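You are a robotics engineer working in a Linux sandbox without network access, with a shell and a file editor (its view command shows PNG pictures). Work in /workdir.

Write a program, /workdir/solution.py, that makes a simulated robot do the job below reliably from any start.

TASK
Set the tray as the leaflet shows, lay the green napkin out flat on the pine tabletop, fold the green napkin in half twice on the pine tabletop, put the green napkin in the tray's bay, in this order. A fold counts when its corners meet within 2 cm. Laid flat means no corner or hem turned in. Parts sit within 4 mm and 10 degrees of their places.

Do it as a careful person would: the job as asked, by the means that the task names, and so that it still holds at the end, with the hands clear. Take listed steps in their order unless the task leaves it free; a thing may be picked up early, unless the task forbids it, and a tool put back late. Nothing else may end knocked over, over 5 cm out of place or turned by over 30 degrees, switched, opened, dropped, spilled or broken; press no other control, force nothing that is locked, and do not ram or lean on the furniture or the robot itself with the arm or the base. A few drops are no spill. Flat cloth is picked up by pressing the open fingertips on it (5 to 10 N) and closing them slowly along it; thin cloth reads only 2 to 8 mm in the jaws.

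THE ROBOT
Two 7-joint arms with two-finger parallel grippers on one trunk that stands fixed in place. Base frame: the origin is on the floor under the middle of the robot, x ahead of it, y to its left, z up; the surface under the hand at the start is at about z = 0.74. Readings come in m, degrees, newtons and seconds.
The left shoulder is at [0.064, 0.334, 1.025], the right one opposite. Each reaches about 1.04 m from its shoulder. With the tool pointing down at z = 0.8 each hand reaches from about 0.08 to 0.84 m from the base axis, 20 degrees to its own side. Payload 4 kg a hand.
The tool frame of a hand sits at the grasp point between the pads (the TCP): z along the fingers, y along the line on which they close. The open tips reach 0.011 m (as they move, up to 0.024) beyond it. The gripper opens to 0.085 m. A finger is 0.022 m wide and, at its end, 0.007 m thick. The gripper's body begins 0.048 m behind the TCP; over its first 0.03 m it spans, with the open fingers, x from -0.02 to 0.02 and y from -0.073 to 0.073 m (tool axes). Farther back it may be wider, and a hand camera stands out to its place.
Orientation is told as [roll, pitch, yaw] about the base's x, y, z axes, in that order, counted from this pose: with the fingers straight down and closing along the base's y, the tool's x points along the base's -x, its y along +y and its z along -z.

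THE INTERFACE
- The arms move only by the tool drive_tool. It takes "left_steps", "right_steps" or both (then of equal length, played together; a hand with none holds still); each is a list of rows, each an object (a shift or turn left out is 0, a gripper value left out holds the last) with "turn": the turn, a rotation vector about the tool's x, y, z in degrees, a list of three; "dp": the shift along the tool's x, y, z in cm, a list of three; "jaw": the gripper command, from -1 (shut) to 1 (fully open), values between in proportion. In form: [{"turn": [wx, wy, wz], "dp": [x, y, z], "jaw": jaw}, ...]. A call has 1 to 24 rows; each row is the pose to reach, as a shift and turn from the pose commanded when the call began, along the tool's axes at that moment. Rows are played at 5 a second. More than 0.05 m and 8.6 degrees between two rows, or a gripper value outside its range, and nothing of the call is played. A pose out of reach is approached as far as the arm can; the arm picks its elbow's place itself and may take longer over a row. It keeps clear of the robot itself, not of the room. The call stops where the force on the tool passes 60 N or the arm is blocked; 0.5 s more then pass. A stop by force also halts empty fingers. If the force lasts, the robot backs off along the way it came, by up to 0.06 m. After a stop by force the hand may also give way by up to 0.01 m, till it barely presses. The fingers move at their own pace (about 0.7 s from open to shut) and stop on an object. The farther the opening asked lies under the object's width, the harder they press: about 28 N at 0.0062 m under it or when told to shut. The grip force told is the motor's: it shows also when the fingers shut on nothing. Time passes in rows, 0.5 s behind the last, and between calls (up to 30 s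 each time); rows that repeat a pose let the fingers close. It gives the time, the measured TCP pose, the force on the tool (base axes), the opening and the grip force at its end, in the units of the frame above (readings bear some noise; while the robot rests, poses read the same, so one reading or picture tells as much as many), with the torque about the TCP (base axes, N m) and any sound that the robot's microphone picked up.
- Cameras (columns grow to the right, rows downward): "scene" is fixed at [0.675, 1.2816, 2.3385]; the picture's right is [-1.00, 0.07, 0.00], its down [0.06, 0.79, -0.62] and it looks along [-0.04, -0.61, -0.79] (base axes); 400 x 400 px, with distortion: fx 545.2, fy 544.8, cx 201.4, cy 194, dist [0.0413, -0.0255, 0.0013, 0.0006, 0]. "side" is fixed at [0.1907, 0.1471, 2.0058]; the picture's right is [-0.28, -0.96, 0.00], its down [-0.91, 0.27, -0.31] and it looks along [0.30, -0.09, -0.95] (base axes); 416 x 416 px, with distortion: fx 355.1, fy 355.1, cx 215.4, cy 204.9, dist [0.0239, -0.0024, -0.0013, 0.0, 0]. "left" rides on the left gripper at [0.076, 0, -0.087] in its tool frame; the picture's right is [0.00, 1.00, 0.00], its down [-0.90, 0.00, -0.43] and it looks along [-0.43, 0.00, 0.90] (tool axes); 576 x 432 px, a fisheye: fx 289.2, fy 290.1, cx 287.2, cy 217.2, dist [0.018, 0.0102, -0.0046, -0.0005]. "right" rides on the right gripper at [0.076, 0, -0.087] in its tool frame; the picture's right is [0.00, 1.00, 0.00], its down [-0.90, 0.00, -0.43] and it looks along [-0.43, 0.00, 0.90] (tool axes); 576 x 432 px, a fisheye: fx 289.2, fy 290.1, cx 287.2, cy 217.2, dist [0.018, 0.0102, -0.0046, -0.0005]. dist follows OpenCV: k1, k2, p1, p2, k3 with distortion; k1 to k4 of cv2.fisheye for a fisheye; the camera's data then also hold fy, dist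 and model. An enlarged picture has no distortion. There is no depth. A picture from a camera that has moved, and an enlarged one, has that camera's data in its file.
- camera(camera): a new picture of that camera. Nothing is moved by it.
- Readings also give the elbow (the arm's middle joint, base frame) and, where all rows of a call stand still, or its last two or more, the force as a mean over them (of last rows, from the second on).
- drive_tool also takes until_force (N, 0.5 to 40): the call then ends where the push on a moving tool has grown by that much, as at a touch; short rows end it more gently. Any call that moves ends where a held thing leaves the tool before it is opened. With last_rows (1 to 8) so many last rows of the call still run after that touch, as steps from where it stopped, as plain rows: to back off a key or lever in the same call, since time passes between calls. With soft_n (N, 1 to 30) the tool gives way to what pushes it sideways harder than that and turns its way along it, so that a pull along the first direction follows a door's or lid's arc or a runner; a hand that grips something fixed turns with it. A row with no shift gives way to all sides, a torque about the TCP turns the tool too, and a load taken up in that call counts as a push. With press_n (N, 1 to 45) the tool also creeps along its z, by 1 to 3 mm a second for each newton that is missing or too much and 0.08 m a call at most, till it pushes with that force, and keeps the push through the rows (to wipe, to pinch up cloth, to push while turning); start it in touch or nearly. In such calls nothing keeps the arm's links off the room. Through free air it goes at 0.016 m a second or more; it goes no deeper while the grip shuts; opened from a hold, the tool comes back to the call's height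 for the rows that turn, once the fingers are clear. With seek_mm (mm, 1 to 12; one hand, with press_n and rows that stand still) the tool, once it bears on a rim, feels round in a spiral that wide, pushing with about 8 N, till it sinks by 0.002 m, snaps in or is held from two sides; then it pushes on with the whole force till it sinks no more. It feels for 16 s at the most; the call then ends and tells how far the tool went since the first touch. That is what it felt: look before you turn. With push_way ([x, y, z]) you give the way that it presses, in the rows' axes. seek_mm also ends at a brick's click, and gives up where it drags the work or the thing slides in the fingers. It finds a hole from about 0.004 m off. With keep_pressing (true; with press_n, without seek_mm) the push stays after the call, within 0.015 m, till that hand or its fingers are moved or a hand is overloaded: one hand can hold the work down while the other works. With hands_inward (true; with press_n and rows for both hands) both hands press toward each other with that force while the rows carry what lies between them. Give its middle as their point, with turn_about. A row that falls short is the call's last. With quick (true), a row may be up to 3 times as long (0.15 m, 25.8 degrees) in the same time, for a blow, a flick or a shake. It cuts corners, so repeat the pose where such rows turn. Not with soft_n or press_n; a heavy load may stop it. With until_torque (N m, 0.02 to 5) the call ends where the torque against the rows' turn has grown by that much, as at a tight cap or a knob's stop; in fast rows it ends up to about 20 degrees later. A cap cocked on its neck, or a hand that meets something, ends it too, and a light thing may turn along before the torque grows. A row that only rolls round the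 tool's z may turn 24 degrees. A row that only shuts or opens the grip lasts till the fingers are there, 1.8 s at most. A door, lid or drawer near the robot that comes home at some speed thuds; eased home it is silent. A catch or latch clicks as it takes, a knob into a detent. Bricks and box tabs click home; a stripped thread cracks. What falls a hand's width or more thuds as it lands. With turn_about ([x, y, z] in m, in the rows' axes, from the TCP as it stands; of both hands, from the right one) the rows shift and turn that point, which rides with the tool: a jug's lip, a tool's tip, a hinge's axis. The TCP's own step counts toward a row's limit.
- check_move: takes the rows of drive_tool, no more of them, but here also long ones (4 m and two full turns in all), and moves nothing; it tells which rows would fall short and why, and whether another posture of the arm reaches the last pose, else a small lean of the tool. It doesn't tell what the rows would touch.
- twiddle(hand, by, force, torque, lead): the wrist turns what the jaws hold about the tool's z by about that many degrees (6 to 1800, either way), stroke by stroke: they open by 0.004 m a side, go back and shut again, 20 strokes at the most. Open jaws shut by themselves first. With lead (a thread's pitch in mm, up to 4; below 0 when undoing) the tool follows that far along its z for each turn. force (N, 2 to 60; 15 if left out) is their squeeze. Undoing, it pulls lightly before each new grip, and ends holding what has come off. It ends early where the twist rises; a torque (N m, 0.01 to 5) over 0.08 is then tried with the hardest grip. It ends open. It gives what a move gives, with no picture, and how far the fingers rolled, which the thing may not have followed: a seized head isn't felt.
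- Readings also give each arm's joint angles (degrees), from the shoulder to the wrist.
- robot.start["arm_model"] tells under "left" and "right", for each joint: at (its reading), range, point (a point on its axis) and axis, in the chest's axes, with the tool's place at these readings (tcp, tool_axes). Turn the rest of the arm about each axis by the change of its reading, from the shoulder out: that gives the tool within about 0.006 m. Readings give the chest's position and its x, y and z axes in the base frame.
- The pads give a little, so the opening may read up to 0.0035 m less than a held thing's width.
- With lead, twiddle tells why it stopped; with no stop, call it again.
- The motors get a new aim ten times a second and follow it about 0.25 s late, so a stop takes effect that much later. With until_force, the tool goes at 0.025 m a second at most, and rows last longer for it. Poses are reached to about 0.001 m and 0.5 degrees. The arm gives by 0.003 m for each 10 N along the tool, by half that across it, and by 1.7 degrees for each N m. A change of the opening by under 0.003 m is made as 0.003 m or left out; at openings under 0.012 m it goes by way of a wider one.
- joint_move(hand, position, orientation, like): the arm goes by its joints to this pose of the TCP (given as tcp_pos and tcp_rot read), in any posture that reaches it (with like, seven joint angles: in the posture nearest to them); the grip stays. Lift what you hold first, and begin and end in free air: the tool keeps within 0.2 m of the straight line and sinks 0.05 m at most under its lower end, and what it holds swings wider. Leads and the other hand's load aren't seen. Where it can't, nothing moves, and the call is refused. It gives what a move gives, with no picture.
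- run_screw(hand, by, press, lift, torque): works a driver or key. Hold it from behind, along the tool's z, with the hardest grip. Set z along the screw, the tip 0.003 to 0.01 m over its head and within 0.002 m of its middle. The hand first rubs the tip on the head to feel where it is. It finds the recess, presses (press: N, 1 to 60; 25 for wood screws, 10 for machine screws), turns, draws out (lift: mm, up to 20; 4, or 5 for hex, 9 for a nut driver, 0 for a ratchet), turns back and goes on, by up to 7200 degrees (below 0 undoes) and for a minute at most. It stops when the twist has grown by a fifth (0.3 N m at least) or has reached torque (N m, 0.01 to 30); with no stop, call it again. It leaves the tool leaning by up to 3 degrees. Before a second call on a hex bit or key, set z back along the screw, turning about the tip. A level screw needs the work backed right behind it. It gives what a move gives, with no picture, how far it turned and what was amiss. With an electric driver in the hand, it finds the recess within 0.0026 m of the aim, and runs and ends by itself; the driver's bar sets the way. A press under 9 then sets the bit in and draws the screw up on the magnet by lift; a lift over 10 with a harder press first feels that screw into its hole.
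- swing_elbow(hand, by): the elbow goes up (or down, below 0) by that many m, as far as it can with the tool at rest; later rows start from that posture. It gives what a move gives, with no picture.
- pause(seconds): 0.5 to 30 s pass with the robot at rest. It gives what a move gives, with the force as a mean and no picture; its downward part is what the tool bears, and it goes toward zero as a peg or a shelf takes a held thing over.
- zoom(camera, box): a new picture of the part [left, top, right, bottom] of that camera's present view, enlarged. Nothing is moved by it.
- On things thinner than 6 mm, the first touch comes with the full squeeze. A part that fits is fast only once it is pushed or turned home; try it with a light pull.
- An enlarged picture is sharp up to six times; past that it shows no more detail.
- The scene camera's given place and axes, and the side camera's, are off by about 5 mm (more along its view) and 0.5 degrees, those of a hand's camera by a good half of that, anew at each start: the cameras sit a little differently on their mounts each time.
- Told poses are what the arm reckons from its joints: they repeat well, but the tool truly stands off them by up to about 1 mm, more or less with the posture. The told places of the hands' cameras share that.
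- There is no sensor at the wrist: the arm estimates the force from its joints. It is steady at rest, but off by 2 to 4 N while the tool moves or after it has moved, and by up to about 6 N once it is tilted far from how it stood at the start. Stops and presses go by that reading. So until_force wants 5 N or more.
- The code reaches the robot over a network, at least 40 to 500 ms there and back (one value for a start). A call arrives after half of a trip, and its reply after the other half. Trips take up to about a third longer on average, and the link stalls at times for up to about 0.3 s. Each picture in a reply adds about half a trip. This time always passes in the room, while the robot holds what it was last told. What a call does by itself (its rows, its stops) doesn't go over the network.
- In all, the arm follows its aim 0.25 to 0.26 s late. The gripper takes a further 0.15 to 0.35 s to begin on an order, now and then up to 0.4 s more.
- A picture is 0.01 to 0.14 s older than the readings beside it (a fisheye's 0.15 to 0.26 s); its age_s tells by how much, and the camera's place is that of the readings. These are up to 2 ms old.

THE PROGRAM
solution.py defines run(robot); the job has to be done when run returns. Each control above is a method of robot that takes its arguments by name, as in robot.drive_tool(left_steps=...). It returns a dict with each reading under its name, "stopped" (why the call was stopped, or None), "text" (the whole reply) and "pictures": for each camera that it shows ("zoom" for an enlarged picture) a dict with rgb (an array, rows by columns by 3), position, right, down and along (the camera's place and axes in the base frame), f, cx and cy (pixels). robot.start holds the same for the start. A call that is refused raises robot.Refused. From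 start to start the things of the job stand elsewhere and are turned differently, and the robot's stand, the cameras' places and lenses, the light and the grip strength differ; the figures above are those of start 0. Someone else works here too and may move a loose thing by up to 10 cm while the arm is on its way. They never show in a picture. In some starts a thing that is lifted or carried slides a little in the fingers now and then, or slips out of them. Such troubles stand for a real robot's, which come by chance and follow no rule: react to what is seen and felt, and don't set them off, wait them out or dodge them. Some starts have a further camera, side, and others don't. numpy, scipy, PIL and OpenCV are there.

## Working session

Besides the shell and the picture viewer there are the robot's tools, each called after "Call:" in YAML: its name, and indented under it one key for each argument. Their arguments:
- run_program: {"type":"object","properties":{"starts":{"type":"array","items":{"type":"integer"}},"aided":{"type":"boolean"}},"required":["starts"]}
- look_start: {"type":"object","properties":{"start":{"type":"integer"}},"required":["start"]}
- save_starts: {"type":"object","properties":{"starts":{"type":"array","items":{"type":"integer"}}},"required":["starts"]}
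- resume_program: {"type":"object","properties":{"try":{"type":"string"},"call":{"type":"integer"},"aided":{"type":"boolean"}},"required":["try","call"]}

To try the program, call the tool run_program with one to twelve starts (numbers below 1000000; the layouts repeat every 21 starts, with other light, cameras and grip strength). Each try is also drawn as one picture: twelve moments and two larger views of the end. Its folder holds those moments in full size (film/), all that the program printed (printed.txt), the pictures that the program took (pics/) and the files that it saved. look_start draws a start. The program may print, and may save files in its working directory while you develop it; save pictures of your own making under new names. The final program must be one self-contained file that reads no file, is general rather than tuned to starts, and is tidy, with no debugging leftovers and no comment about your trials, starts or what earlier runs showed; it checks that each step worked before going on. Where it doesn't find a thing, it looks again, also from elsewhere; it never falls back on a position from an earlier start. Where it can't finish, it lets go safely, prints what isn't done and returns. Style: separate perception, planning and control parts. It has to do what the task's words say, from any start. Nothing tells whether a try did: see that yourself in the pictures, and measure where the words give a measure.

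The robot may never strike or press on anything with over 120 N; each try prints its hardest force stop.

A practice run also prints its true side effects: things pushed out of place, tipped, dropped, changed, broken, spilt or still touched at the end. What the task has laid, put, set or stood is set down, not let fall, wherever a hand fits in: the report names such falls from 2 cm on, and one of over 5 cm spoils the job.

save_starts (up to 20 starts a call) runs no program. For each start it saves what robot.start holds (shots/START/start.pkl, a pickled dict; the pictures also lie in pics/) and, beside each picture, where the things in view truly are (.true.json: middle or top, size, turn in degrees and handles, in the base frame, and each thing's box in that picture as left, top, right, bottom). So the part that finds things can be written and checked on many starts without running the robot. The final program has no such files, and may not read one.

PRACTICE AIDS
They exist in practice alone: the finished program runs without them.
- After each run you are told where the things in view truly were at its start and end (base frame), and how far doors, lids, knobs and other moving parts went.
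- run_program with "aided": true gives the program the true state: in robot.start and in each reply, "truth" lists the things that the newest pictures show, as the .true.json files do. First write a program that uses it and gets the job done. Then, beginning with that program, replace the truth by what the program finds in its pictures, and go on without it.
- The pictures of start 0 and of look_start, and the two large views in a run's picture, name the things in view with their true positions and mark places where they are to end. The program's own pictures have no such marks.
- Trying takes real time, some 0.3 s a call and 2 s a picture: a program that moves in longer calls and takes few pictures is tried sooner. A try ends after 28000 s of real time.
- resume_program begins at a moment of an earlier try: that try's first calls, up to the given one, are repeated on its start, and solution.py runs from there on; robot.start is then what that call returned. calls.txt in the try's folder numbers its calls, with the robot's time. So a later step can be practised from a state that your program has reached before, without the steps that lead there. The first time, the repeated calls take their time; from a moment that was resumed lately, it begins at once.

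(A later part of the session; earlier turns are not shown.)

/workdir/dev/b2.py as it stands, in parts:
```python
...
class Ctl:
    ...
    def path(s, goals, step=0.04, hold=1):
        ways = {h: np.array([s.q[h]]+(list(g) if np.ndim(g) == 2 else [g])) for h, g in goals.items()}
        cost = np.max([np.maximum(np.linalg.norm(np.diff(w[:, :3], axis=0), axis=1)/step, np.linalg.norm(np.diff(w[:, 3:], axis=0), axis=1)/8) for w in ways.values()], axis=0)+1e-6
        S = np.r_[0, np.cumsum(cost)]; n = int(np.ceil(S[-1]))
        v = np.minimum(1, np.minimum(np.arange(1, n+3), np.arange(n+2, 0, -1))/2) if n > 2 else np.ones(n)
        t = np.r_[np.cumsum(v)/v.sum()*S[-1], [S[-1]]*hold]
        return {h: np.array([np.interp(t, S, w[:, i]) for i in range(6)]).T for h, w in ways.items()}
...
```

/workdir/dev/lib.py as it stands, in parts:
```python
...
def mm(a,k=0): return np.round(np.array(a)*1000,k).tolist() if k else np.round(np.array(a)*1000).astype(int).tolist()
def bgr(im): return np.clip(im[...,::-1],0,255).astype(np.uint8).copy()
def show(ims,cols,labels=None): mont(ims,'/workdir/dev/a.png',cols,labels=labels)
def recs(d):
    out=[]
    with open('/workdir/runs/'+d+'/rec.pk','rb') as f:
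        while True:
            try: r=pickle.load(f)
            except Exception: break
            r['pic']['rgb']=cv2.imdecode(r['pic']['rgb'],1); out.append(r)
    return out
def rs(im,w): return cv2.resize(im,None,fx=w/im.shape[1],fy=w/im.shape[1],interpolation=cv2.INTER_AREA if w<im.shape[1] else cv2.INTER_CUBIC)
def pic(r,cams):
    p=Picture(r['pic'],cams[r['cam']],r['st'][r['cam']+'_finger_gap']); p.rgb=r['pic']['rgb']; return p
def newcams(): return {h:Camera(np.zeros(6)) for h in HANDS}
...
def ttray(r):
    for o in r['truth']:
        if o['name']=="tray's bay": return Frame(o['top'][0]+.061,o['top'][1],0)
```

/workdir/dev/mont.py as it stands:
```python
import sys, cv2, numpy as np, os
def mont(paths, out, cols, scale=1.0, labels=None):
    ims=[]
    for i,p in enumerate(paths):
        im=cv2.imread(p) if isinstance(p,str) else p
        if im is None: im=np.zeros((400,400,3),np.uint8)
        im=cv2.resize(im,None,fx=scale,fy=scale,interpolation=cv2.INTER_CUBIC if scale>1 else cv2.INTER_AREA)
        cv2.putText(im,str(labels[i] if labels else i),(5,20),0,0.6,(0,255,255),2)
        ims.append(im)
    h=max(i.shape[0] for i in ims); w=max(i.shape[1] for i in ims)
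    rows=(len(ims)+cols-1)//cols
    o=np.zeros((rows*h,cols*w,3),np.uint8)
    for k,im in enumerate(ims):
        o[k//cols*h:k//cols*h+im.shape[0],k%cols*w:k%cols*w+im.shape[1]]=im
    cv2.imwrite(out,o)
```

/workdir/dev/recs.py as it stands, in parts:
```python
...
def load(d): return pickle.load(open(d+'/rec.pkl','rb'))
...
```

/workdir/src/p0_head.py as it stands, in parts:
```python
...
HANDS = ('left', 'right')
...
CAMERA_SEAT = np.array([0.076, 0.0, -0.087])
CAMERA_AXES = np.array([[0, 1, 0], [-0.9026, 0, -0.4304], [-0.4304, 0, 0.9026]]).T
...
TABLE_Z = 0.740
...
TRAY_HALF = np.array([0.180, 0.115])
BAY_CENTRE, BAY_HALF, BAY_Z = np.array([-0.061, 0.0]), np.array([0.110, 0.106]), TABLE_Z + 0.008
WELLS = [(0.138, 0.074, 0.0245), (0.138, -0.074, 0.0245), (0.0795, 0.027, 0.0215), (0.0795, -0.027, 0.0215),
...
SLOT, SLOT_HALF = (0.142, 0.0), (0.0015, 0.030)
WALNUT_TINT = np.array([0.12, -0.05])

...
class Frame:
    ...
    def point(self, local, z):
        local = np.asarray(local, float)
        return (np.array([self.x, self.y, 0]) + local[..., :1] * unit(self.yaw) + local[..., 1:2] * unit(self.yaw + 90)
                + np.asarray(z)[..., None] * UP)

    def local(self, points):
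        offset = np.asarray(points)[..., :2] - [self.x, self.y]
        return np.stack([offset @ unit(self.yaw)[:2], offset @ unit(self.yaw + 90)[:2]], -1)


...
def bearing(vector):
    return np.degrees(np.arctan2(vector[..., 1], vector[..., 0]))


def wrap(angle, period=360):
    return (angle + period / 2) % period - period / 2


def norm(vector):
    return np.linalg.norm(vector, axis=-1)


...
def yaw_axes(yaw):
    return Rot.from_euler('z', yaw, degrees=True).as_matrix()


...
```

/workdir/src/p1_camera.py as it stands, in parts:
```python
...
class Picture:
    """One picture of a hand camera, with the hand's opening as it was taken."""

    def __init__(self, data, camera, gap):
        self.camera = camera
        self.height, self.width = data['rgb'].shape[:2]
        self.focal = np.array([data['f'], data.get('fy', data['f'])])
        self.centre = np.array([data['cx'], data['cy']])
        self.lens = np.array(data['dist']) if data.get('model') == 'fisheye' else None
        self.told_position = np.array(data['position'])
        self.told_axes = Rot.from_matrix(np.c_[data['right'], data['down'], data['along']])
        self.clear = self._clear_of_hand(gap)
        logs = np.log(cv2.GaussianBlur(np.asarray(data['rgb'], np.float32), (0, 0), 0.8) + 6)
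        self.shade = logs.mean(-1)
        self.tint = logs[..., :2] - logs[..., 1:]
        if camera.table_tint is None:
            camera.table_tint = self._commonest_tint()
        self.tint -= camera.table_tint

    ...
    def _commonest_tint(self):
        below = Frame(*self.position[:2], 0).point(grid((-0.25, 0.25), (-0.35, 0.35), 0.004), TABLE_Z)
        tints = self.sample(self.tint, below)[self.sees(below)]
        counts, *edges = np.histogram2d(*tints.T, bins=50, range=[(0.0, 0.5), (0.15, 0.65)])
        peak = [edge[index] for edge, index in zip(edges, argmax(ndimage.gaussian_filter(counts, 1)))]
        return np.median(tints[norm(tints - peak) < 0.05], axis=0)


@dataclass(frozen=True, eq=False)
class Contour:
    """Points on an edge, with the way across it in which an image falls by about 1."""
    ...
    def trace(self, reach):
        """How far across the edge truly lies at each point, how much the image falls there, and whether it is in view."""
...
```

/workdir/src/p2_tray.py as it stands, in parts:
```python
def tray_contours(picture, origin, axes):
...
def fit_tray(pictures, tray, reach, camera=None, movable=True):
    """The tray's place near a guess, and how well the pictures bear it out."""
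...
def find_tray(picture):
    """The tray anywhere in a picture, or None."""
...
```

View /workdir/dev/a.png

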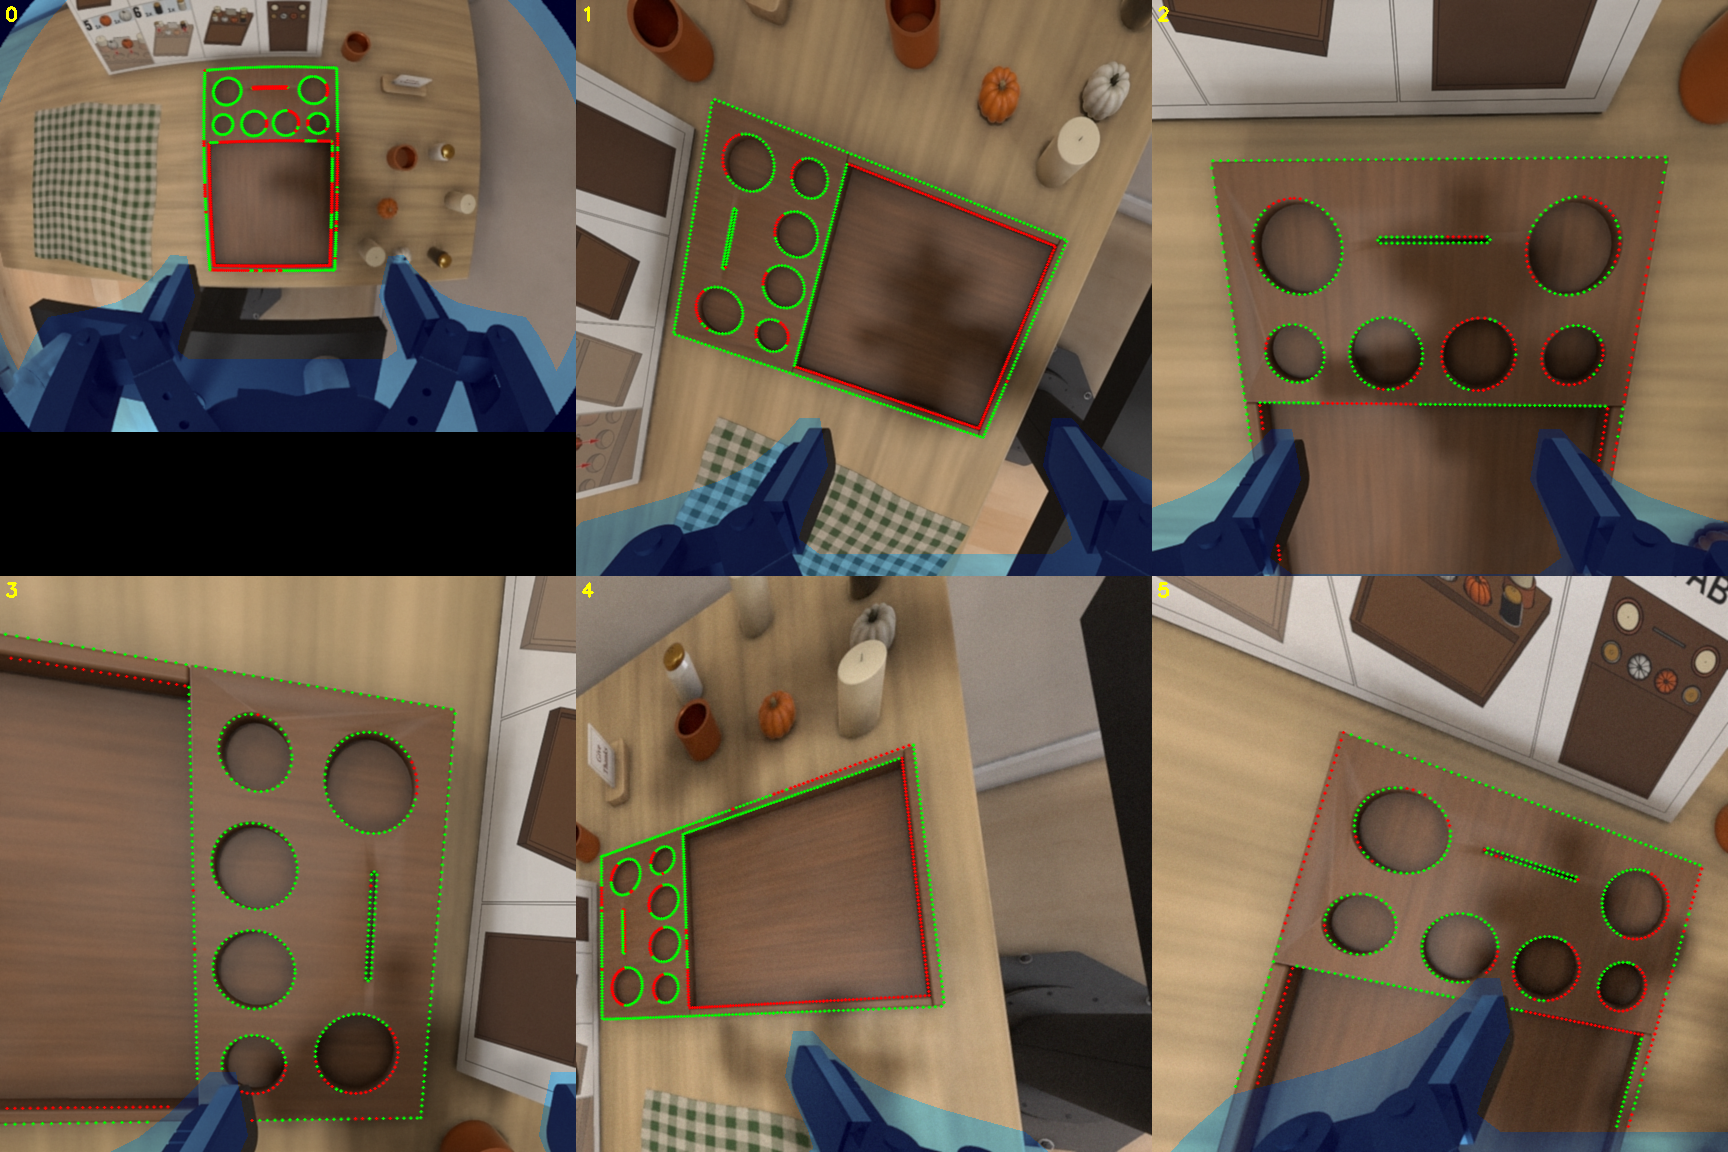

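```bash
cd /workdir && python3 - <<'EOF'
s=open('/workdir/src/p1_camera.py').read()
a=s.index("        counts, *edges"); b=s.index("@dataclass(frozen=True, eq=False)\nclass Contour")
s=s[:a]+'''        tint = PINE_TINT
        for spread in (0.09, 0.06, 0.04, 0.03):
            tint = np.median(np.vstack([tints[norm(tints - tint) < spread], tint]), axis=0)
        return tint


'''+s[b:]
s=s.replace("_commonest_tint","_table_tint")
open('/workdir/src/p1_camera.py','w').write(s)
s=open('/workdir/src/p0_head.py').read()
s=s.replace("WALNUT_TINT = np.array([0.12, -0.05])","PINE_TINT, WALNUT_TINT = np.array([0.18, 0.31]), np.array([0.12, -0.05])")
s=s.replace("np.array([-0.061, 0.0]), np.array([0.110, 0.106])","np.array([-0.0625, 0.0]), np.array([0.1115, 0.109])")
open('/workdir/src/p0_head.py','w').write(s)
EOF
cat > dev/t4.py <<'EOF'
import sys,time; sys.path.insert(0,'/workdir/dev')
from lib import *
for s in range(21):
    st=pickle.load(open('/workdir/shots/%d/start.pkl'%s,'rb')); C=newcams()
    for h in HANDS: Picture(st['pictures'][h],C[h],0.085)
    print(s,C['left'].table_tint.round(2),C['right'].table_tint.round(2),end='; ')
print()
from collections import defaultdict
D=defaultdict(list)
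for s in (0,2,5,8,11,12,13,16):
    R=recs('027_start%d'%s); C=newcams(); p=pic(R[0],C); T=ttray(R[0]); f=find_tray(p)
    ps=[pic(r,C) for r in R if r['tag'] in ('cal',)]; pf=[pic(r,C) for r in R if r['tag'] in ('over','parts')]
    g,sup=fit_tray(ps,f,0.008,C['right']); m1=C['right'].mount.copy()
    for q in ps:
        for i,c in enumerate(tray_contours(q,g.point((0,0),TABLE_Z),yaw_axes(g.yaw))):
            o,fa,se=c.trace(0.002); ok=se&(fa>.5); D[i].append(np.c_[g.local(c.points),c.points[:,2],c.across@yaw_axes(g.yaw),o][ok])
    g2,sup2=fit_tray(ps+pf,g,0.004,C['right'])
    print(s,C['right'].table_tint,'fine',mm([g.x-T.x,g.y-T.y],1),round(g.yaw,2),round(sup,2),mm(m1,1),'| all',mm([g2.x-T.x,g2.y-T.y],1),round(g2.yaw,2),round(sup2,2),mm(C['right'].mount,1))
for i,v in D.items():
    v=np.vstack(v); a=bearing(v[:,3:5])
    print(i,[(k,mm(np.median(v[abs(wrap(a-k))<30,6]),2)) for k in (0,180,90,-90) if (abs(wrap(a-k))<30).any()])
EOF
python3 dev/t4.py
```

```text
0 [0.18 0.27] [0.22 0.32]; 1 [0.13 0.22] [0.19 0.29]; 2 [0.16 0.3 ] [0.16 0.33]; 3 [0.14 0.25] [0.16 0.34]; 4 [0.16 0.32] [0.18 0.32]; 5 [0.14 0.25] [0.18 0.29]; 6 [0.16 0.24] [0.16 0.24]; 7 [0.19 0.3 ] [0.19 0.32]; 8 [0.15 0.29] [0.17 0.31]; 9 [0.11 0.26] [0.18 0.31]; 10 [0.14 0.32] [0.19 0.34]; 11 [0.18 0.26] [0.16 0.27]; 12 [0.17 0.28] [0.17 0.29]; 13 [0.19 0.3 ] [0.21 0.33]; 14 [0.19 0.28] [0.21 0.32]; 15 [0.17 0.32] [0.19 0.34]; 16 [0.15 0.29] [0.23 0.33]; 17 [0.19 0.26] [0.2  0.29]; 18 [0.17 0.25] [0.15 0.34]; 19 [0.17 0.27] [0.21 0.3 ]; 20 [0.16 0.27] [0.14 0.31]; 
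0 [0.2167 0.3319] fine [-1.9, -1.0] -0.32 0.74 [0.4, 3.9, -9.6, 3.1, 4.8, 7.5] | all [-1.6, -1.4] 0.14 0.64 [1.2, 4.1, -9.3, 6.1, 4.2, 0.2]
2 [0.1619 0.3269] fine [-1.3, 2.2] -0.52 0.81 [0.9, -0.2, -6.6, 0.2, -3.2, 5.4] | all [-1.2, 2.3] 0.1 0.58 [-0.7, 1.2, -7.3, 5.2, 4.1, -4.2]
5 [0.1687 0.2777] fine [-1.9, -2.2] -0.18 0.78 [3.7, 4.6, -2.7, 0.7, 4.3, -0.7] | all [-1.8, -2.3] 0.24 0.63 [2.8, 4.6, -3.5, 0.4, 8.4, -4.5]
8 [0.1817 0.3136] fine [-1.8, -1.4] 0.0 0.69 [1.5, 0.6, -0.1, 4.4, 5.8, -0.4] | all [-1.6, -1.2] 0.08 0.62 [2.3, -0.4, -0.7, 0.6, 3.5, -2.1]
11 [0.1758 0.2795] fine [1.4, 0.6] 0.08 0.75 [-2.9, -1.4, 5.1, -1.2, 2.2, 1.6] | all [1.6, 0.8] 0.14 0.68 [-2.4, -2.0, 4.8, -3.1, 1.2, -0.4]
12 [0.1956 0.2982] fine [0.9, -1.1] 0.0 0.73 [-3.3, -0.4, -7.4, 0.5, 5.7, 4.6] | all [1.2, -1.1] 0.08 0.67 [-2.0, -1.1, -7.5, -1.2, 2.2, 2.7]
13 [0.2124 0.3335] fine [-0.1, 1.5] -0.38 0.71 [-1.7, -1.9, -1.5, -13.0, 3.9, 7.9] | all [-0.0, 1.4] 0.06 0.64 [-1.1, -0.3, -1.1, -5.9, 3.9, 0.7]
16 [0.237  0.3326] fine [0.6, -2.1] -0.29 0.78 [0.4, -1.8, -6.1, -7.5, 0.1, 5.7] | all [1.0, -2.4] 0.11 0.67 [0.9, -0.8, -6.6, -2.3, 0.5, -1.1]
0 [(0, -0.1), (180, 0.49), (90, 0.16), (-90, 0.19)]
1 [(0, -0.0), (180, 0.84), (90, 0.17), (-90, 0.39)]
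2 [(0, -0.02), (180, 0.65), (90, -0.15), (-90, 0.44)]
3 [(0, 0.11), (180, -0.04), (90, 0.22), (-90, -0.15)]
4 [(0, 0.01), (180, 0.67), (90, 0.14), (-90, 0.07)]
5 [(0, 0.37), (180, 0.29), (90, 0.59), (-90, 0.04)]
6 [(0, 0.28), (180, 0.81), (90, 0.04), (-90, 0.31)]
7 [(0, -0.48), (180, 0.33), (90, 0.37), (-90, -0.26)]
8 [(0, 0.31), (180, -0.23), (90, 1.49), (-90, 1.18)]
```

```bash
cd /workdir && cat > dev/t5.py <<'EOF'
import sys,time; sys.path.insert(0,'/workdir/dev')
from lib import *
for s in (0,2,5,11):
    R=recs('027_start%d'%s)
    for r in (R[0],R[4],R[-1]): print(s,r['tag'],[o for o in r['truth'] if 'tray' in o['name'] and 'leaf' not in o['name']])
EOF
python3 dev/t5.py; cat runs/027_start5/log.txt runs/027_start0/log.txt
```

```text
0 over [{'name': "tray's bay", 'top': [0.484, -0.17, 0.748], 'size': [0.212, 0.22], 'yaw': -90.0}, {'name': 'guest tray', 'centre': [0.545, -0.17, 0.753], 'size': [0.23, 0.36, 0.026], 'yaw': -90.0, 'tilt': 0, 'foot_top_z': [0.74, 0.766]}]
0 cal [{'name': "tray's bay", 'top': [0.484, -0.17, 0.748], 'size': [0.212, 0.22], 'yaw': -90.0}, {'name': 'guest tray', 'centre': [0.545, -0.17, 0.753], 'size': [0.23, 0.36, 0.026], 'yaw': -90.0, 'tilt': 0, 'foot_top_z': [0.74, 0.766]}]
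0 final [{'name': "tray's bay", 'top': [0.484, -0.17, 0.748], 'size': [0.212, 0.22], 'yaw': -90.0}, {'name': 'guest tray', 'centre': [0.545, -0.17, 0.753], 'size': [0.23, 0.36, 0.026], 'yaw': -90.0, 'tilt': 0, 'foot_top_z': [0.74, 0.766]}]
2 over [{'name': "tray's bay", 'top': [0.584, -0.02, 0.748], 'size': [0.212, 0.22], 'yaw': -90.0}]
2 cal [{'name': "tray's bay", 'top': [0.584, -0.02, 0.748], 'size': [0.212, 0.22], 'yaw': -90.0}, {'name': 'guest tray', 'centre': [0.645, -0.02, 0.753], 'size': [0.23, 0.36, 0.026], 'yaw': -90.0, 'tilt': 0, 'foot_top_z': [0.74, 0.766]}]
2 final [{'name': "tray's bay", 'top': [0.582, -0.024, 0.748], 'size': [0.212, 0.22], 'yaw': -91.0}, {'name': 'guest tray', 'centre': [0.643, -0.025, 0.753], 'size': [0.23, 0.36, 0.026], 'yaw': -91.0, 'tilt': 0, 'foot_top_z': [0.74, 0.766]}]
5 over [{'name': "tray's bay", 'top': [0.584, -0.07, 0.748], 'size': [0.212, 0.22], 'yaw': -90.0}]
5 cal [{'name': "tray's bay", 'top': [0.584, -0.07, 0.748], 'size': [0.212, 0.22], 'yaw': -90.0}, {'name': 'guest tray', 'centre': [0.645, -0.07, 0.753], 'size': [0.23, 0.36, 0.026], 'yaw': -90.0, 'tilt': 0, 'foot_top_z': [0.74, 0.766]}]
5 final [{'name': "tray's bay", 'top': [0.584, -0.07, 0.748], 'size': [0.212, 0.22], 'yaw': -90.0}, {'name': 'guest tray', 'centre': [0.645, -0.07, 0.753], 'size': [0.23, 0.36, 0.026], 'yaw': -90.0, 'tilt': 0, 'foot_top_z': [0.74, 0.766]}]
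11 over [{'name': "tray's bay", 'top': [0.534, -0.17, 0.748], 'size': [0.212, 0.22], 'yaw': -90.0}, {'name': 'guest tray', 'centre': [0.595, -0.17, 0.753], 'size': [0.23, 0.36, 0.026], 'yaw': -90.0, 'tilt': 0, 'foot_top_z': [0.74, 0.766]}]
11 cal [{'name': "tray's bay", 'top': [0.534, -0.17, 0.748], 'size': [0.212, 0.22], 'yaw': -90.0}, {'name': 'guest tray', 'centre': [0.595, -0.17, 0.753], 'size': [0.23, 0.36, 0.026], 'yaw': -90.0, 'tilt': 0, 'foot_top_z': [0.74, 0.766]}]
11 look thancar [{'name': "tray's bay", 'top': [0.532, -0.171, 0.748], 'size': [0.212, 0.22], 'yaw': -90.0}, {'name': 'guest tray', 'centre': [0.593, -0.171, 0.753], 'size': [0.23, 0.36, 0.026], 'yaw': -90.0, 'tilt': 0, 'foot_top_z': [0.74, 0.766]}]
5 leaf [300, 130] 0
coppcup (20, -20, 0) 2.5 e [0.4, 0.1, 0.2] gap 0.0448 ([-1, -1, -1], 0) ([-1, 0, 0], 0) z [-0.1, 0.1, 0.6] 0.6  -> ([-1, 0, 0], 8.0, 0)
coppcup (0, -20, 0) 1.7 e [0.1, -0.8, -0.3] gap 0.0456 ([-2, 0, 1], 0) ([-1, 0, 1], 0) z [0.5, -0.1, -0.0] -0.5  -> ([0, 0, 0], -174.0, 0)
votican (20, -20, 0) 2.4 e [0.0, -0.7, -1.1] gap 0.0359 ([1, 0, 0], 0) ([0, 0, 0], 0) z [-0.1, -0.4, -0.6] 0.1  -> ([0, 0, 0], -50.0, 0)
votican (0, -20, 0) 1.5 e [0.4, 0.6, -0.1] gap 0.0355 ([0, -1, -1], 1) ([0, 0, 0], 1) z [0.8, 0.7, 0.2] 0.6  -> ([0, 0, 0], 61.0, 0)
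thancar (34.0, -28, -34.0) 2.1 e [0.3, 0.1, -0.3] gap 0.058 ([-2, 1, 3], 1) ([-2, -1, 4], 1) z [0.4, -0.5, -0.3] 0.6  -> ([0, 0, 0], 0.0, 0)
whitpum (110, -10, -114.0) 3.9 e [-0.7, 0.3, -0.8] gap 0.038 ([0, 1, 0], 0) ([1, 0, 1], 0) z [0.8, -0.3, -0.4] 1.1  -> ([0, 0, 0], 1.0, 0)
oranpum (50, -10, -4.0) 3.3 e [0.1, -0.2, -1.0] gap 0.0391 ([0, 0, 0], 0) ([0, 0, 0], 0) z [0.4, 0.2, -0.5] 0.3  -> ([0, 0, 0], 0.0, 0)
saltsha (0, -20, 0) 1.1 e [-0.1, -0.6, -0.2] gap 0.0315 ([1, 0, -1], 0) ([0, -1, -1], 0) z [0.1, -0.6, 0.4] 0.2  -> ([-1, 0, 0], -36.0, 0)
peppsha (-10, -10, 10) 0.7 e [-0.6, 0.0, -0.2] gap 0.0312 ([0, 0, -1], 0) ([0, 0, -1], 0) z [0.5, 0.0, -0.2] -0.5  -> ([0, 0, 0], 60.0, 0)
0 leaf [300, 130] 0
MOVED 1 coppcup [74, -58, 0] 0
MOVED 2 coppcup [3, -3, 0] 0
coppcup (50, 0, 0) 0.8 e [-0.5, 0.0, -0.3] gap 0.046 ([1, 0, 1], 0) ([1, 0, 1], 0) z [0.2, 0.0, -0.1] 0.2  -> ([1, 0, 0], 19.0, 0)
coppcup (0, -10, 0) 1.0 e [-0.0, 0.6, -0.4] gap 0.0456 ([-1, -1, -1], 0) ([0, -1, -1], 0) z [-0.5, -0.3, 1.0] 2.1  -> ([-1, 0, 0], 158.0, 0)
votican (0, -10, 0) 0.6 e [0.3, 0.3, -0.2] gap 0.0356 ([-1, -1, -1], 0) ([-1, -1, 0], 1) z [0.2, -0.2, 0.0] 1.1  -> ([-1, 1, 0], 118.0, 0)
votican (0, 0, 0) 0.1 e [0.0, -0.2, -0.3] gap 0.0356 ([0, 0, -1], 0) ([-1, -1, 0], 0) z [-0.2, -0.1, -0.3] 0.9  -> ([-1, 1, 0], 132.0, 0)
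thancar (5.0, -10, -5.0) 0.2 e [-0.0, -0.3, -0.4] gap 0.058 ([0, -1, 4], 1) ([0, 0, 4], 1) z [0.1, -0.1, 0.2] 1.3  -> ([0, 0, 0], 0.0, 0)
whitpum (0, 0, 3.0) 1.9 e [0.2, -0.2, 0.4] gap 0.0392 ([0, -1, -1], 0) ([-1, -1, 0], 0) z [0.1, 0.3, 0.5] 1.0  -> ([0, 1, 0], 0.0, 0)
oranpum (-30, 0, -9.0) 2.1 e [0.3, 0.1, -0.5] gap 0.0368 ([0, -1, -1], 1) ([-1, 0, 0], 1) z [1.1, -0.3, -0.2] 0.4  -> ([1, 1, 0], -1.0, 0)
saltsha (0, 0, 0) 0.5 e [0.4, -0.2, 0.4] gap 0.0312 ([0, 0, -2], 0) ([-1, -1, -1], 0) z [0.3, -0.4, -0.2] 1.7  -> ([0, 0, 0], 64.0, 0)
peppsha (50, 0, 0) 0.5 e [0.1, -0.1, -0.4] gap 0.0316 ([0, 1, -1], 0) ([0, 0, -1], 0) z [-0.2, 0.4, -0.0] 1.5  -> ([1, 1, 0], 30.0, 0)
```

```bash
cd /workdir && cat > dev/t5.py <<'EOF'
import sys,time; sys.path.insert(0,'/workdir/dev')
from lib import *
for s in (0,5):
    R=recs('027_start%d'%s)
    for r in R[:12]:
        h=r['cam']; A=Rot.from_euler('xyz', r['st'][h + '_tcp_rot'], degrees=True).as_matrix() * [-1, 1, -1]; d=r['pic']
        Q=Rot.from_matrix((A@CAMERA_AXES).T@np.c_[d['right'],d['down'],d['along']]).as_rotvec()
        print(s,r['tag'],mm((d['position']-r['st'][h+'_tcp_pos'])@A,1),mm(Q,1),round(d['f'],1),round(d.get('fy',0),1),round(d['cx'],1),round(d['cy'],1),d.get('age_s'),mm(r['st'][h+'_tcp_pos']),np.round(r['st'][h+'_joint angles']).astype(int))
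EOF
python3 dev/t5.py
```

```text
0 over [75.0, 0.6, -86.3] [-0.8, -1.0, 0.4] 289.2 290.1 287.2 217.2 0.209 [450, -250, 1150] [ 23   0   9  89   3  76 -14]
0 parts [74.9, 0.1, -86.1] [0.0, -0.2, -0.0] 289.2 290.1 287.2 217.2 0.213 [405, -435, 1002] [  6   3  24 113  -2  54  20]
0 parts [75.0, 0.4, -86.6] [0.7, -0.7, 0.1] 289.2 290.1 287.2 217.2 0.208 [665, -432, 1002] [  1  37  22  65 -16  71  20]
0 cal [76.4, 1.0, -86.2] [-0.5, 1.4, 1.1] 318.4 0 360.8 373.8 0.211 [449, -138, 1005] [ 64  24  43  91  -4  72 -92]
0 cal [75.2, 0.6, -86.3] [0.3, -0.8, 1.6] 337.6 0 260.6 380.3 0.238 [600, -166, 858] [ 25  39  13  89 -12  44  -8]
0 cal [75.8, -1.3, -86.9] [-0.6, -0.4, 0.7] 477.5 0 284.8 448.8 0.229 [567, -254, 912] [-36  31 -45 116   6  12  92]
0 call [76.0, -0.5, -87.0] [0.8, 1.2, 0.9] 318.9 0 298.0 362.7 0.207 [534, -114, 984] [ 29  49 -26  48  10  80  54]
0 call [76.5, -0.3, -86.4] [-1.0, 0.4, 0.9] 391.0 0 386.6 384.5 0.206 [621, -200, 902] [ 50  64   8  29   5  73 -68]
0 look coppcup [75.1, 0.3, -86.5] [-0.5, -0.0, 1.1] 878.2 0 294.1 529.1 0.233 [497, -365, 869] [-14  24 -11 115   8  29  -2]
0 pre coppcup [76.2, 0.8, -86.1] [-0.2, -0.8, 0.6] 918.9 0 304.0 201.8 0.212 [554, -364, 826] [ -2  39   4  94  -3  47 -44]
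0 pre coppcup [75.4, -0.5, -85.9] [-0.8, -1.5, 0.2] 918.9 0 266.7 201.2 0.207 [628, -422, 825] [-21  50 -22  75  20  58  46]
0 pre coppcup [75.4, -0.5, -86.0] [-0.4, -1.1, 0.4] 911.8 0 272.7 201.5 0.219 [632, -426, 825] [-21  51 -22  73  19  60  47]
5 over [75.2, 0.7, -86.1] [0.7, 0.7, 0.7] 289.2 290.1 287.2 217.2 0.17 [450, -250, 1150] [  7   1  -7  88   4  76 -15]
5 parts [74.9, 0.7, -86.6] [1.4, 0.8, 1.4] 289.2 290.1 287.2 217.2 0.173 [506, -328, 1000] [-2 14 -2 99  0 56  0]
5 parts [74.9, 0.7, -86.1] [1.1, 0.9, 1.4] 289.2 290.1 287.2 217.2 0.189 [764, -329, 1002] [ 0 53  0 31  0 85  0]
5 cal [77.1, 1.1, -85.7] [0.7, 0.2, 0.7] 320.1 0 360.9 375.2 0.192 [551, -43, 1006] [  45   40   19   57    0   86 -100]
5 cal [74.9, 0.4, -86.5] [0.1, 0.9, 1.9] 332.9 0 243.5 379.4 0.184 [700, -65, 857] [ 21  55  -3  54   3  61 -24]
5 cal [75.5, -1.1, -86.4] [-1.3, -0.0, 1.7] 486.5 0 281.7 447.0 0.193 [670, -161, 911] [-19  42 -42  96  24  20  68]
5 call [76.0, -0.2, -86.6] [1.6, -0.2, 0.2] 412.4 0 216.7 447.3 0.211 [513, 72, 987] [-11  20 -37 112 -20  21  96]
5 call [76.4, 0.1, -87.0] [0.4, 0.5, 1.6] 395.5 0 373.5 372.1 0.217 [722, -98, 899] [ 43  67  30  24 -18  74 -52]
5 look coppcup [75.2, 1.0, -86.6] [0.2, 0.0, 1.4] 871.7 0 293.9 532.4 0.176 [655, -356, 868] [-12  42 -16  83  15  46  -9]
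5 pre coppcup [75.0, 0.5, -87.0] [0.6, 0.7, 1.3] 800.3 0 296.6 119.9 0.185 [709, -356, 825] [-20  50 -25  81  18  34  14]
5 held coppcup [74.7, -0.1, -86.1] [-0.5, 1.5, 1.0] 707.6 0 297.6 88.0 0.19 [709, -357, 884] [-22  46 -28  78  17  42  14]
5 aim coppcup [74.8, 0.4, -86.6] [-0.7, 0.7, 1.4] 707.6 0 297.6 88.2 0.172 [778, 3, 820] [ 21  67 -17  40  21  55 -14]
```

```bash
cd /workdir && cat > dev/t5.py <<'EOF'
import sys,time; sys.path.insert(0,'/workdir/dev')
from lib import *
for s in (0,2,5,8,11,12,13,16):
    R=recs('027_start%d'%s)
    for hand in HANDS:
        M=[];b=[]
        for r in R:
            h=r['cam']
            if h!=hand: continue
            A=Rot.from_euler('xyz', r['st'][h + '_tcp_rot'], degrees=True).as_matrix() * [-1, 1, -1]; d=r['pic']
            M.append(np.c_[A,np.eye(3)]); b.append(d['position']-r['st'][h+'_tcp_pos']-A@CAMERA_SEAT)
        M=np.vstack(M); b=np.concatenate(b); x=np.linalg.lstsq(M,b,rcond=1e-2)[0]
        print(s,hand,'tool',mm(x[:3],1),'base',mm(x[3:],1),'res',mm((M@x-b).std(),2),end=' | ')
    print()
for s in range(8):
    st=pickle.load(open('/workdir/shots/%d/start.pkl'%s,'rb'))
    for h in HANDS:
        A=Rot.from_euler('xyz', st[h + '_tcp_rot'], degrees=True).as_matrix() * [-1, 1, -1]; d=st['pictures'][h]
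        print(s,h,mm((d['position']-st[h+'_tcp_pos'])@A,2),d['f'],d['cx'],d['cy'],end=' | ')
    print()
EOF
python3 dev/t5.py
```

```text
0 left tool [0.2, -0.2, 0.2] base [0.3, 0.2, -0.1] res 0.14 | 0 right tool [0.4, -0.1, 0.2] base [-1.0, -0.4, -0.8] res 0.16 | 
2 left tool [0.0, -0.1, 0.2] base [0.4, -0.3, -0.0] res 0.07 | 2 right tool [0.2, -0.0, 0.8] base [-0.6, 1.4, -0.4] res 0.23 | 
5 left tool [0.1, 0.1, 0.1] base [0.3, -0.0, 0.0] res 0.11 | 5 right tool [0.3, -0.1, 0.1] base [-1.0, -0.8, -0.9] res 0.27 | 
8 left tool [0.2, -0.3, 0.4] base [0.1, 0.2, -0.3] res 0.02 | 8 right tool [0.4, -0.1, 0.3] base [-1.6, -0.8, -1.1] res 0.25 | 
11 left tool [0.6, -0.4, 0.4] base [-0.3, 0.0, -0.3] res 0.09 | 11 right tool [0.2, 0.1, -0.3] base [1.3, 0.7, -1.1] res 0.21 | 
12 left tool [0.3, 0.1, 0.1] base [0.0, 0.2, -0.1] res 0.07 | 12 right tool [0.3, -0.0, -0.2] base [1.3, -0.9, -1.4] res 0.22 | 
13 left tool [0.2, 0.2, 0.3] base [0.4, 0.2, -0.2] res 0.03 | 13 right tool [0.4, 0.1, 0.4] base [-1.3, 0.6, -0.7] res 0.19 | 
16 left tool [0.3, -0.1, 0.2] base [0.0, 0.2, -0.1] res 0.06 | 16 right tool [0.3, 0.0, 0.3] base [1.3, -1.1, -1.1] res 0.22 | 
0 left [76.1, 0.1, -86.7] 289.2 287.2 217.2 | 0 right [77.45, -0.15, -85.86] 289.2 287.2 217.2 | 
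1 left [76.4, 0.1, -86.7] 289.2 287.2 217.2 | 1 right [75.15, -1.08, -86.03] 289.2 287.2 217.2 | 
2 left [76.15, -0.2, -86.27] 289.2 287.2 217.2 | 2 right [76.85, 1.0, -85.93] 289.2 287.2 217.2 | 
3 left [76.6, 0.2, -86.4] 289.2 287.2 217.2 | 3 right [75.95, -1.03, -85.93] 289.2 287.2 217.2 | 
4 left [76.4, -0.5, -86.9] 289.2 287.2 217.2 | 4 right [76.05, 1.6, -85.83] 289.2 287.2 217.2 | 
5 left [75.9, 0.4, -86.6] 289.2 287.2 217.2 | 5 right [77.5, -0.8, -86.03] 289.2 287.2 217.2 | 
6 left [76.5, -0.23, -86.7] 289.2 287.2 217.2 | 6 right [75.35, 1.24, -85.63] 289.2 287.2 217.2 | 
7 left [76.1, -0.43, -86.5] 289.2 287.2 217.2 | 7 right [77.8, 1.06, -85.8] 289.2 287.2 217.2 | 
```

```bash
cd /workdir && python3 - <<'EOF'
s=open('/workdir/src/p1_camera.py').read()
s=s.replace('''    """One picture of a hand camera, with the hand's opening as it was taken."""

    def __init__(self, data, camera, gap):''','''    """One picture of a hand camera, placed by the hand's own reading."""

    def __init__(self, data, camera, tcp, gap):''')
s=s.replace('''        self.told_position = np.array(data['position'])
        self.told_axes = Rot.from_matrix(np.c_[data['right'], data['down'], data['along']])
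''','''        self.told_axes = Rot.from_matrix(np.c_[data['right'], data['down'], data['along']])
        self.told_position = tcp + self.told_axes.apply(CAMERA_SEAT @ CAMERA_AXES)
''')
open('/workdir/src/p1_camera.py','w').write(s)
s=open('/workdir/dev/lib.py').read()
s=s.replace("cams[r['cam']],r['st']","cams[r['cam']],np.array(r['st'][r['cam']+'_tcp_pos']),r['st']")
open('/workdir/dev/lib.py','w').write(s)
s=open('/workdir/src/p0_head.py').read()
s=s.replace("np.array([0.1115, 0.109])","np.array([0.1113, 0.108])")
open('/workdir/src/p0_head.py','w').write(s)
s=open('/workdir/dev/t4.py').read()
a=s.index('for s in range(21)'); b=s.index('from collections')
s=s[:a]+s[b:]
s=s.replace("""    for q in ps:
""","""    g2,sup2=fit_tray(ps+pf,g,0.004,C['right']); g0=g; g=g2
    for q in ps:
""").replace("    g2,sup2=fit_tray(ps+pf,g,0.004,C['right'])\n    print","    g=g0\n    print")
open('/workdir/dev/t4.py','w').write(s)
EOF
python3 dev/t4.py
```

```text
0 [0.2167 0.3317] fine [-0.8, -0.5] -0.2 0.84 [0.0, 3.3, -9.1, 3.6, 5.6, 5.7] | all [-0.6, -0.7] 0.06 0.73 [0.0, 3.6, -8.8, 5.8, 6.4, 0.7]
2 [0.1618 0.3267] fine [-0.3, 0.6] -0.34 0.91 [1.1, -1.6, -6.4, -1.6, -3.5, 1.6] | all [-0.2, 0.4] 0.18 0.67 [0.1, -0.7, -6.6, 2.5, 1.2, -4.6]
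5 [0.1687 0.2772] fine [-1.0, -0.7] -0.67 0.87 [3.3, 3.8, -1.9, -1.8, 2.3, 6.9] | all [-0.4, -0.6] 0.06 0.66 [2.2, 4.6, -3.2, 1.7, 9.5, -3.8]
8 [0.1818 0.3136] fine [0.4, -0.5] -0.01 0.79 [0.9, -0.1, 0.9, 4.6, 5.3, 0.0] | all [0.6, -0.1] -0.03 0.68 [1.4, -1.1, 0.3, 0.8, 4.0, -1.0]
11 [0.1759 0.2795] fine [0.4, 0.0] 0.21 0.86 [-3.2, -1.9, 5.7, -1.1, 3.0, -0.5] | all [0.4, 0.2] 0.21 0.78 [-3.4, -2.3, 5.7, -2.3, 3.8, -1.0]
12 [0.1956 0.2981] fine [-0.1, -0.6] 0.09 0.84 [-2.7, -1.0, -6.2, 1.0, 3.9, 2.4] | all [-0.1, -0.4] 0.07 0.73 [-2.7, -1.1, -6.4, 0.1, 3.8, 2.3]
13 [0.2124 0.3335] fine [1.4, 0.9] -0.23 0.79 [-1.4, -2.5, -0.3, -11.1, 3.0, 3.9] | all [1.4, 0.7] 0.11 0.72 [-1.6, -0.7, -0.4, -4.1, 4.8, 0.6]
16 [0.237  0.3325] fine [-0.6, -1.2] -0.15 0.88 [0.6, -2.1, -4.7, -4.9, -0.3, 1.1] | all [-0.3, -1.2] 0.06 0.75 [0.6, -1.3, -5.4, -1.8, 1.1, -1.6]
0 [(0, -0.03), (180, 0.66), (90, 0.1), (-90, 0.5)]
1 [(0, -0.1), (180, 0.9), (90, 0.02), (-90, 0.49)]
2 [(0, -0.06), (180, 0.76), (90, -0.3), (-90, 0.7)]
3 [(0, -0.06), (180, 0.11), (90, 0.1), (-90, 0.01)]
4 [(0, -0.11), (180, 0.75), (90, -0.02), (-90, 0.2)]
5 [(0, 0.18), (180, 0.45), (90, 0.46), (-90, 0.19)]
6 [(0, 0.18), (180, 0.92), (90, 0.05), (-90, 0.48)]
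7 [(0, -0.5), (180, 0.38), (90, 0.19), (-90, -0.03)]
8 [(0, -0.06), (180, -0.2), (90, 0.3), (-90, 0.26)]
```

```bash
cd /workdir && cat > dev/t5.py <<'EOF'
import sys,time; sys.path.insert(0,'/workdir/dev')
from lib import *
for df,dz in ((0,0),(-.5,-.5),(.5,.5),(0,-.5),(-.5,0),(.5,0),(0,.5)):
  S=[]
  for s in (0,2,5,8,11,12,13,16):
    R=recs('027_start%d'%s)[:6]; C=newcams(); ps=[pic(r,C) for r in R]; T=ttray(R[0])
    for p in ps: p.centre=p.centre+(dz if p.lens is None else df)
    g,sup=fit_tray(ps,T,0.006,C['right'])
    res=[]
    for p in ps:
        o,f,se=(np.concatenate(c) for c in zip(*[c.trace(0.002) for c in tray_contours(p,g.point((0,0),TABLE_Z),yaw_axes(g.yaw))])); res.append(np.median(abs(o[se&(f>.5)])))
    S.append(np.r_[sup,np.array(res)*1000,C['right'].mount*1000])
  print(df,dz,np.mean(S,0).round(2))
EOF
python3 dev/t5.py
```

```text
0 0 [ 0.71  0.45  0.46  0.49  0.31  0.37  0.32 -0.4   0.13 -3.09  0.33  4.35 -1.05]
-0.5 -0.5 [ 0.73  0.45  0.46  0.5   0.28  0.37  0.34 -0.19  0.18 -2.72  1.98  2.16 -0.73]
0.5 0.5 [ 0.7   0.46  0.47  0.49  0.33  0.35  0.33 -0.62 -0.   -3.4  -1.44  6.61 -1.42]
0 -0.5 [ 0.69  0.45  0.51  0.49  0.35  0.41  0.33 -0.87 -0.3  -3.24 -0.26  4.77 -1.55]
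-0.5 0 [ 0.73  0.45  0.46  0.53  0.32  0.35  0.38  0.28  0.61 -2.63  2.55  1.81 -0.19]
0.5 0 [ 0.67  0.47  0.53  0.5   0.37  0.38  0.38 -1.14 -0.4  -3.56 -2.05  7.13 -1.89]
0 0.5 [ 0.72  0.44  0.44  0.53  0.32  0.33  0.34  0.07  0.53 -2.96  0.84  3.93 -0.59]
```

```bash
cd /workdir && cat > dev/t5.py <<'EOF'
import sys,time; sys.path.insert(0,'/workdir/dev')
from lib import *
ims=[];lab=[]
R=recs('027_start12'); C=newcams(); pic(R[0],C); r=R[6]; C['left'].table_tint=C['right'].table_tint
ims.append(rs(bgr(r['pic']['rgb'])[0:290,50:400],660))
for s,tags in ((11,'aim copp'),(0,'pre salt'),(0,'pre pepp'),(0,'aim than'),(16,'aim than'),(5,'pre than'),(0,'look whit'),(0,'look oran')):
    r=[r for r in recs('027_start%d'%s) if r['tag'].startswith(tags)][0]; ims.append(rs(bgr(r['pic']['rgb']),576))
show(ims,3)
EOF
python3 dev/t5.py
```

```text
(no output)
```

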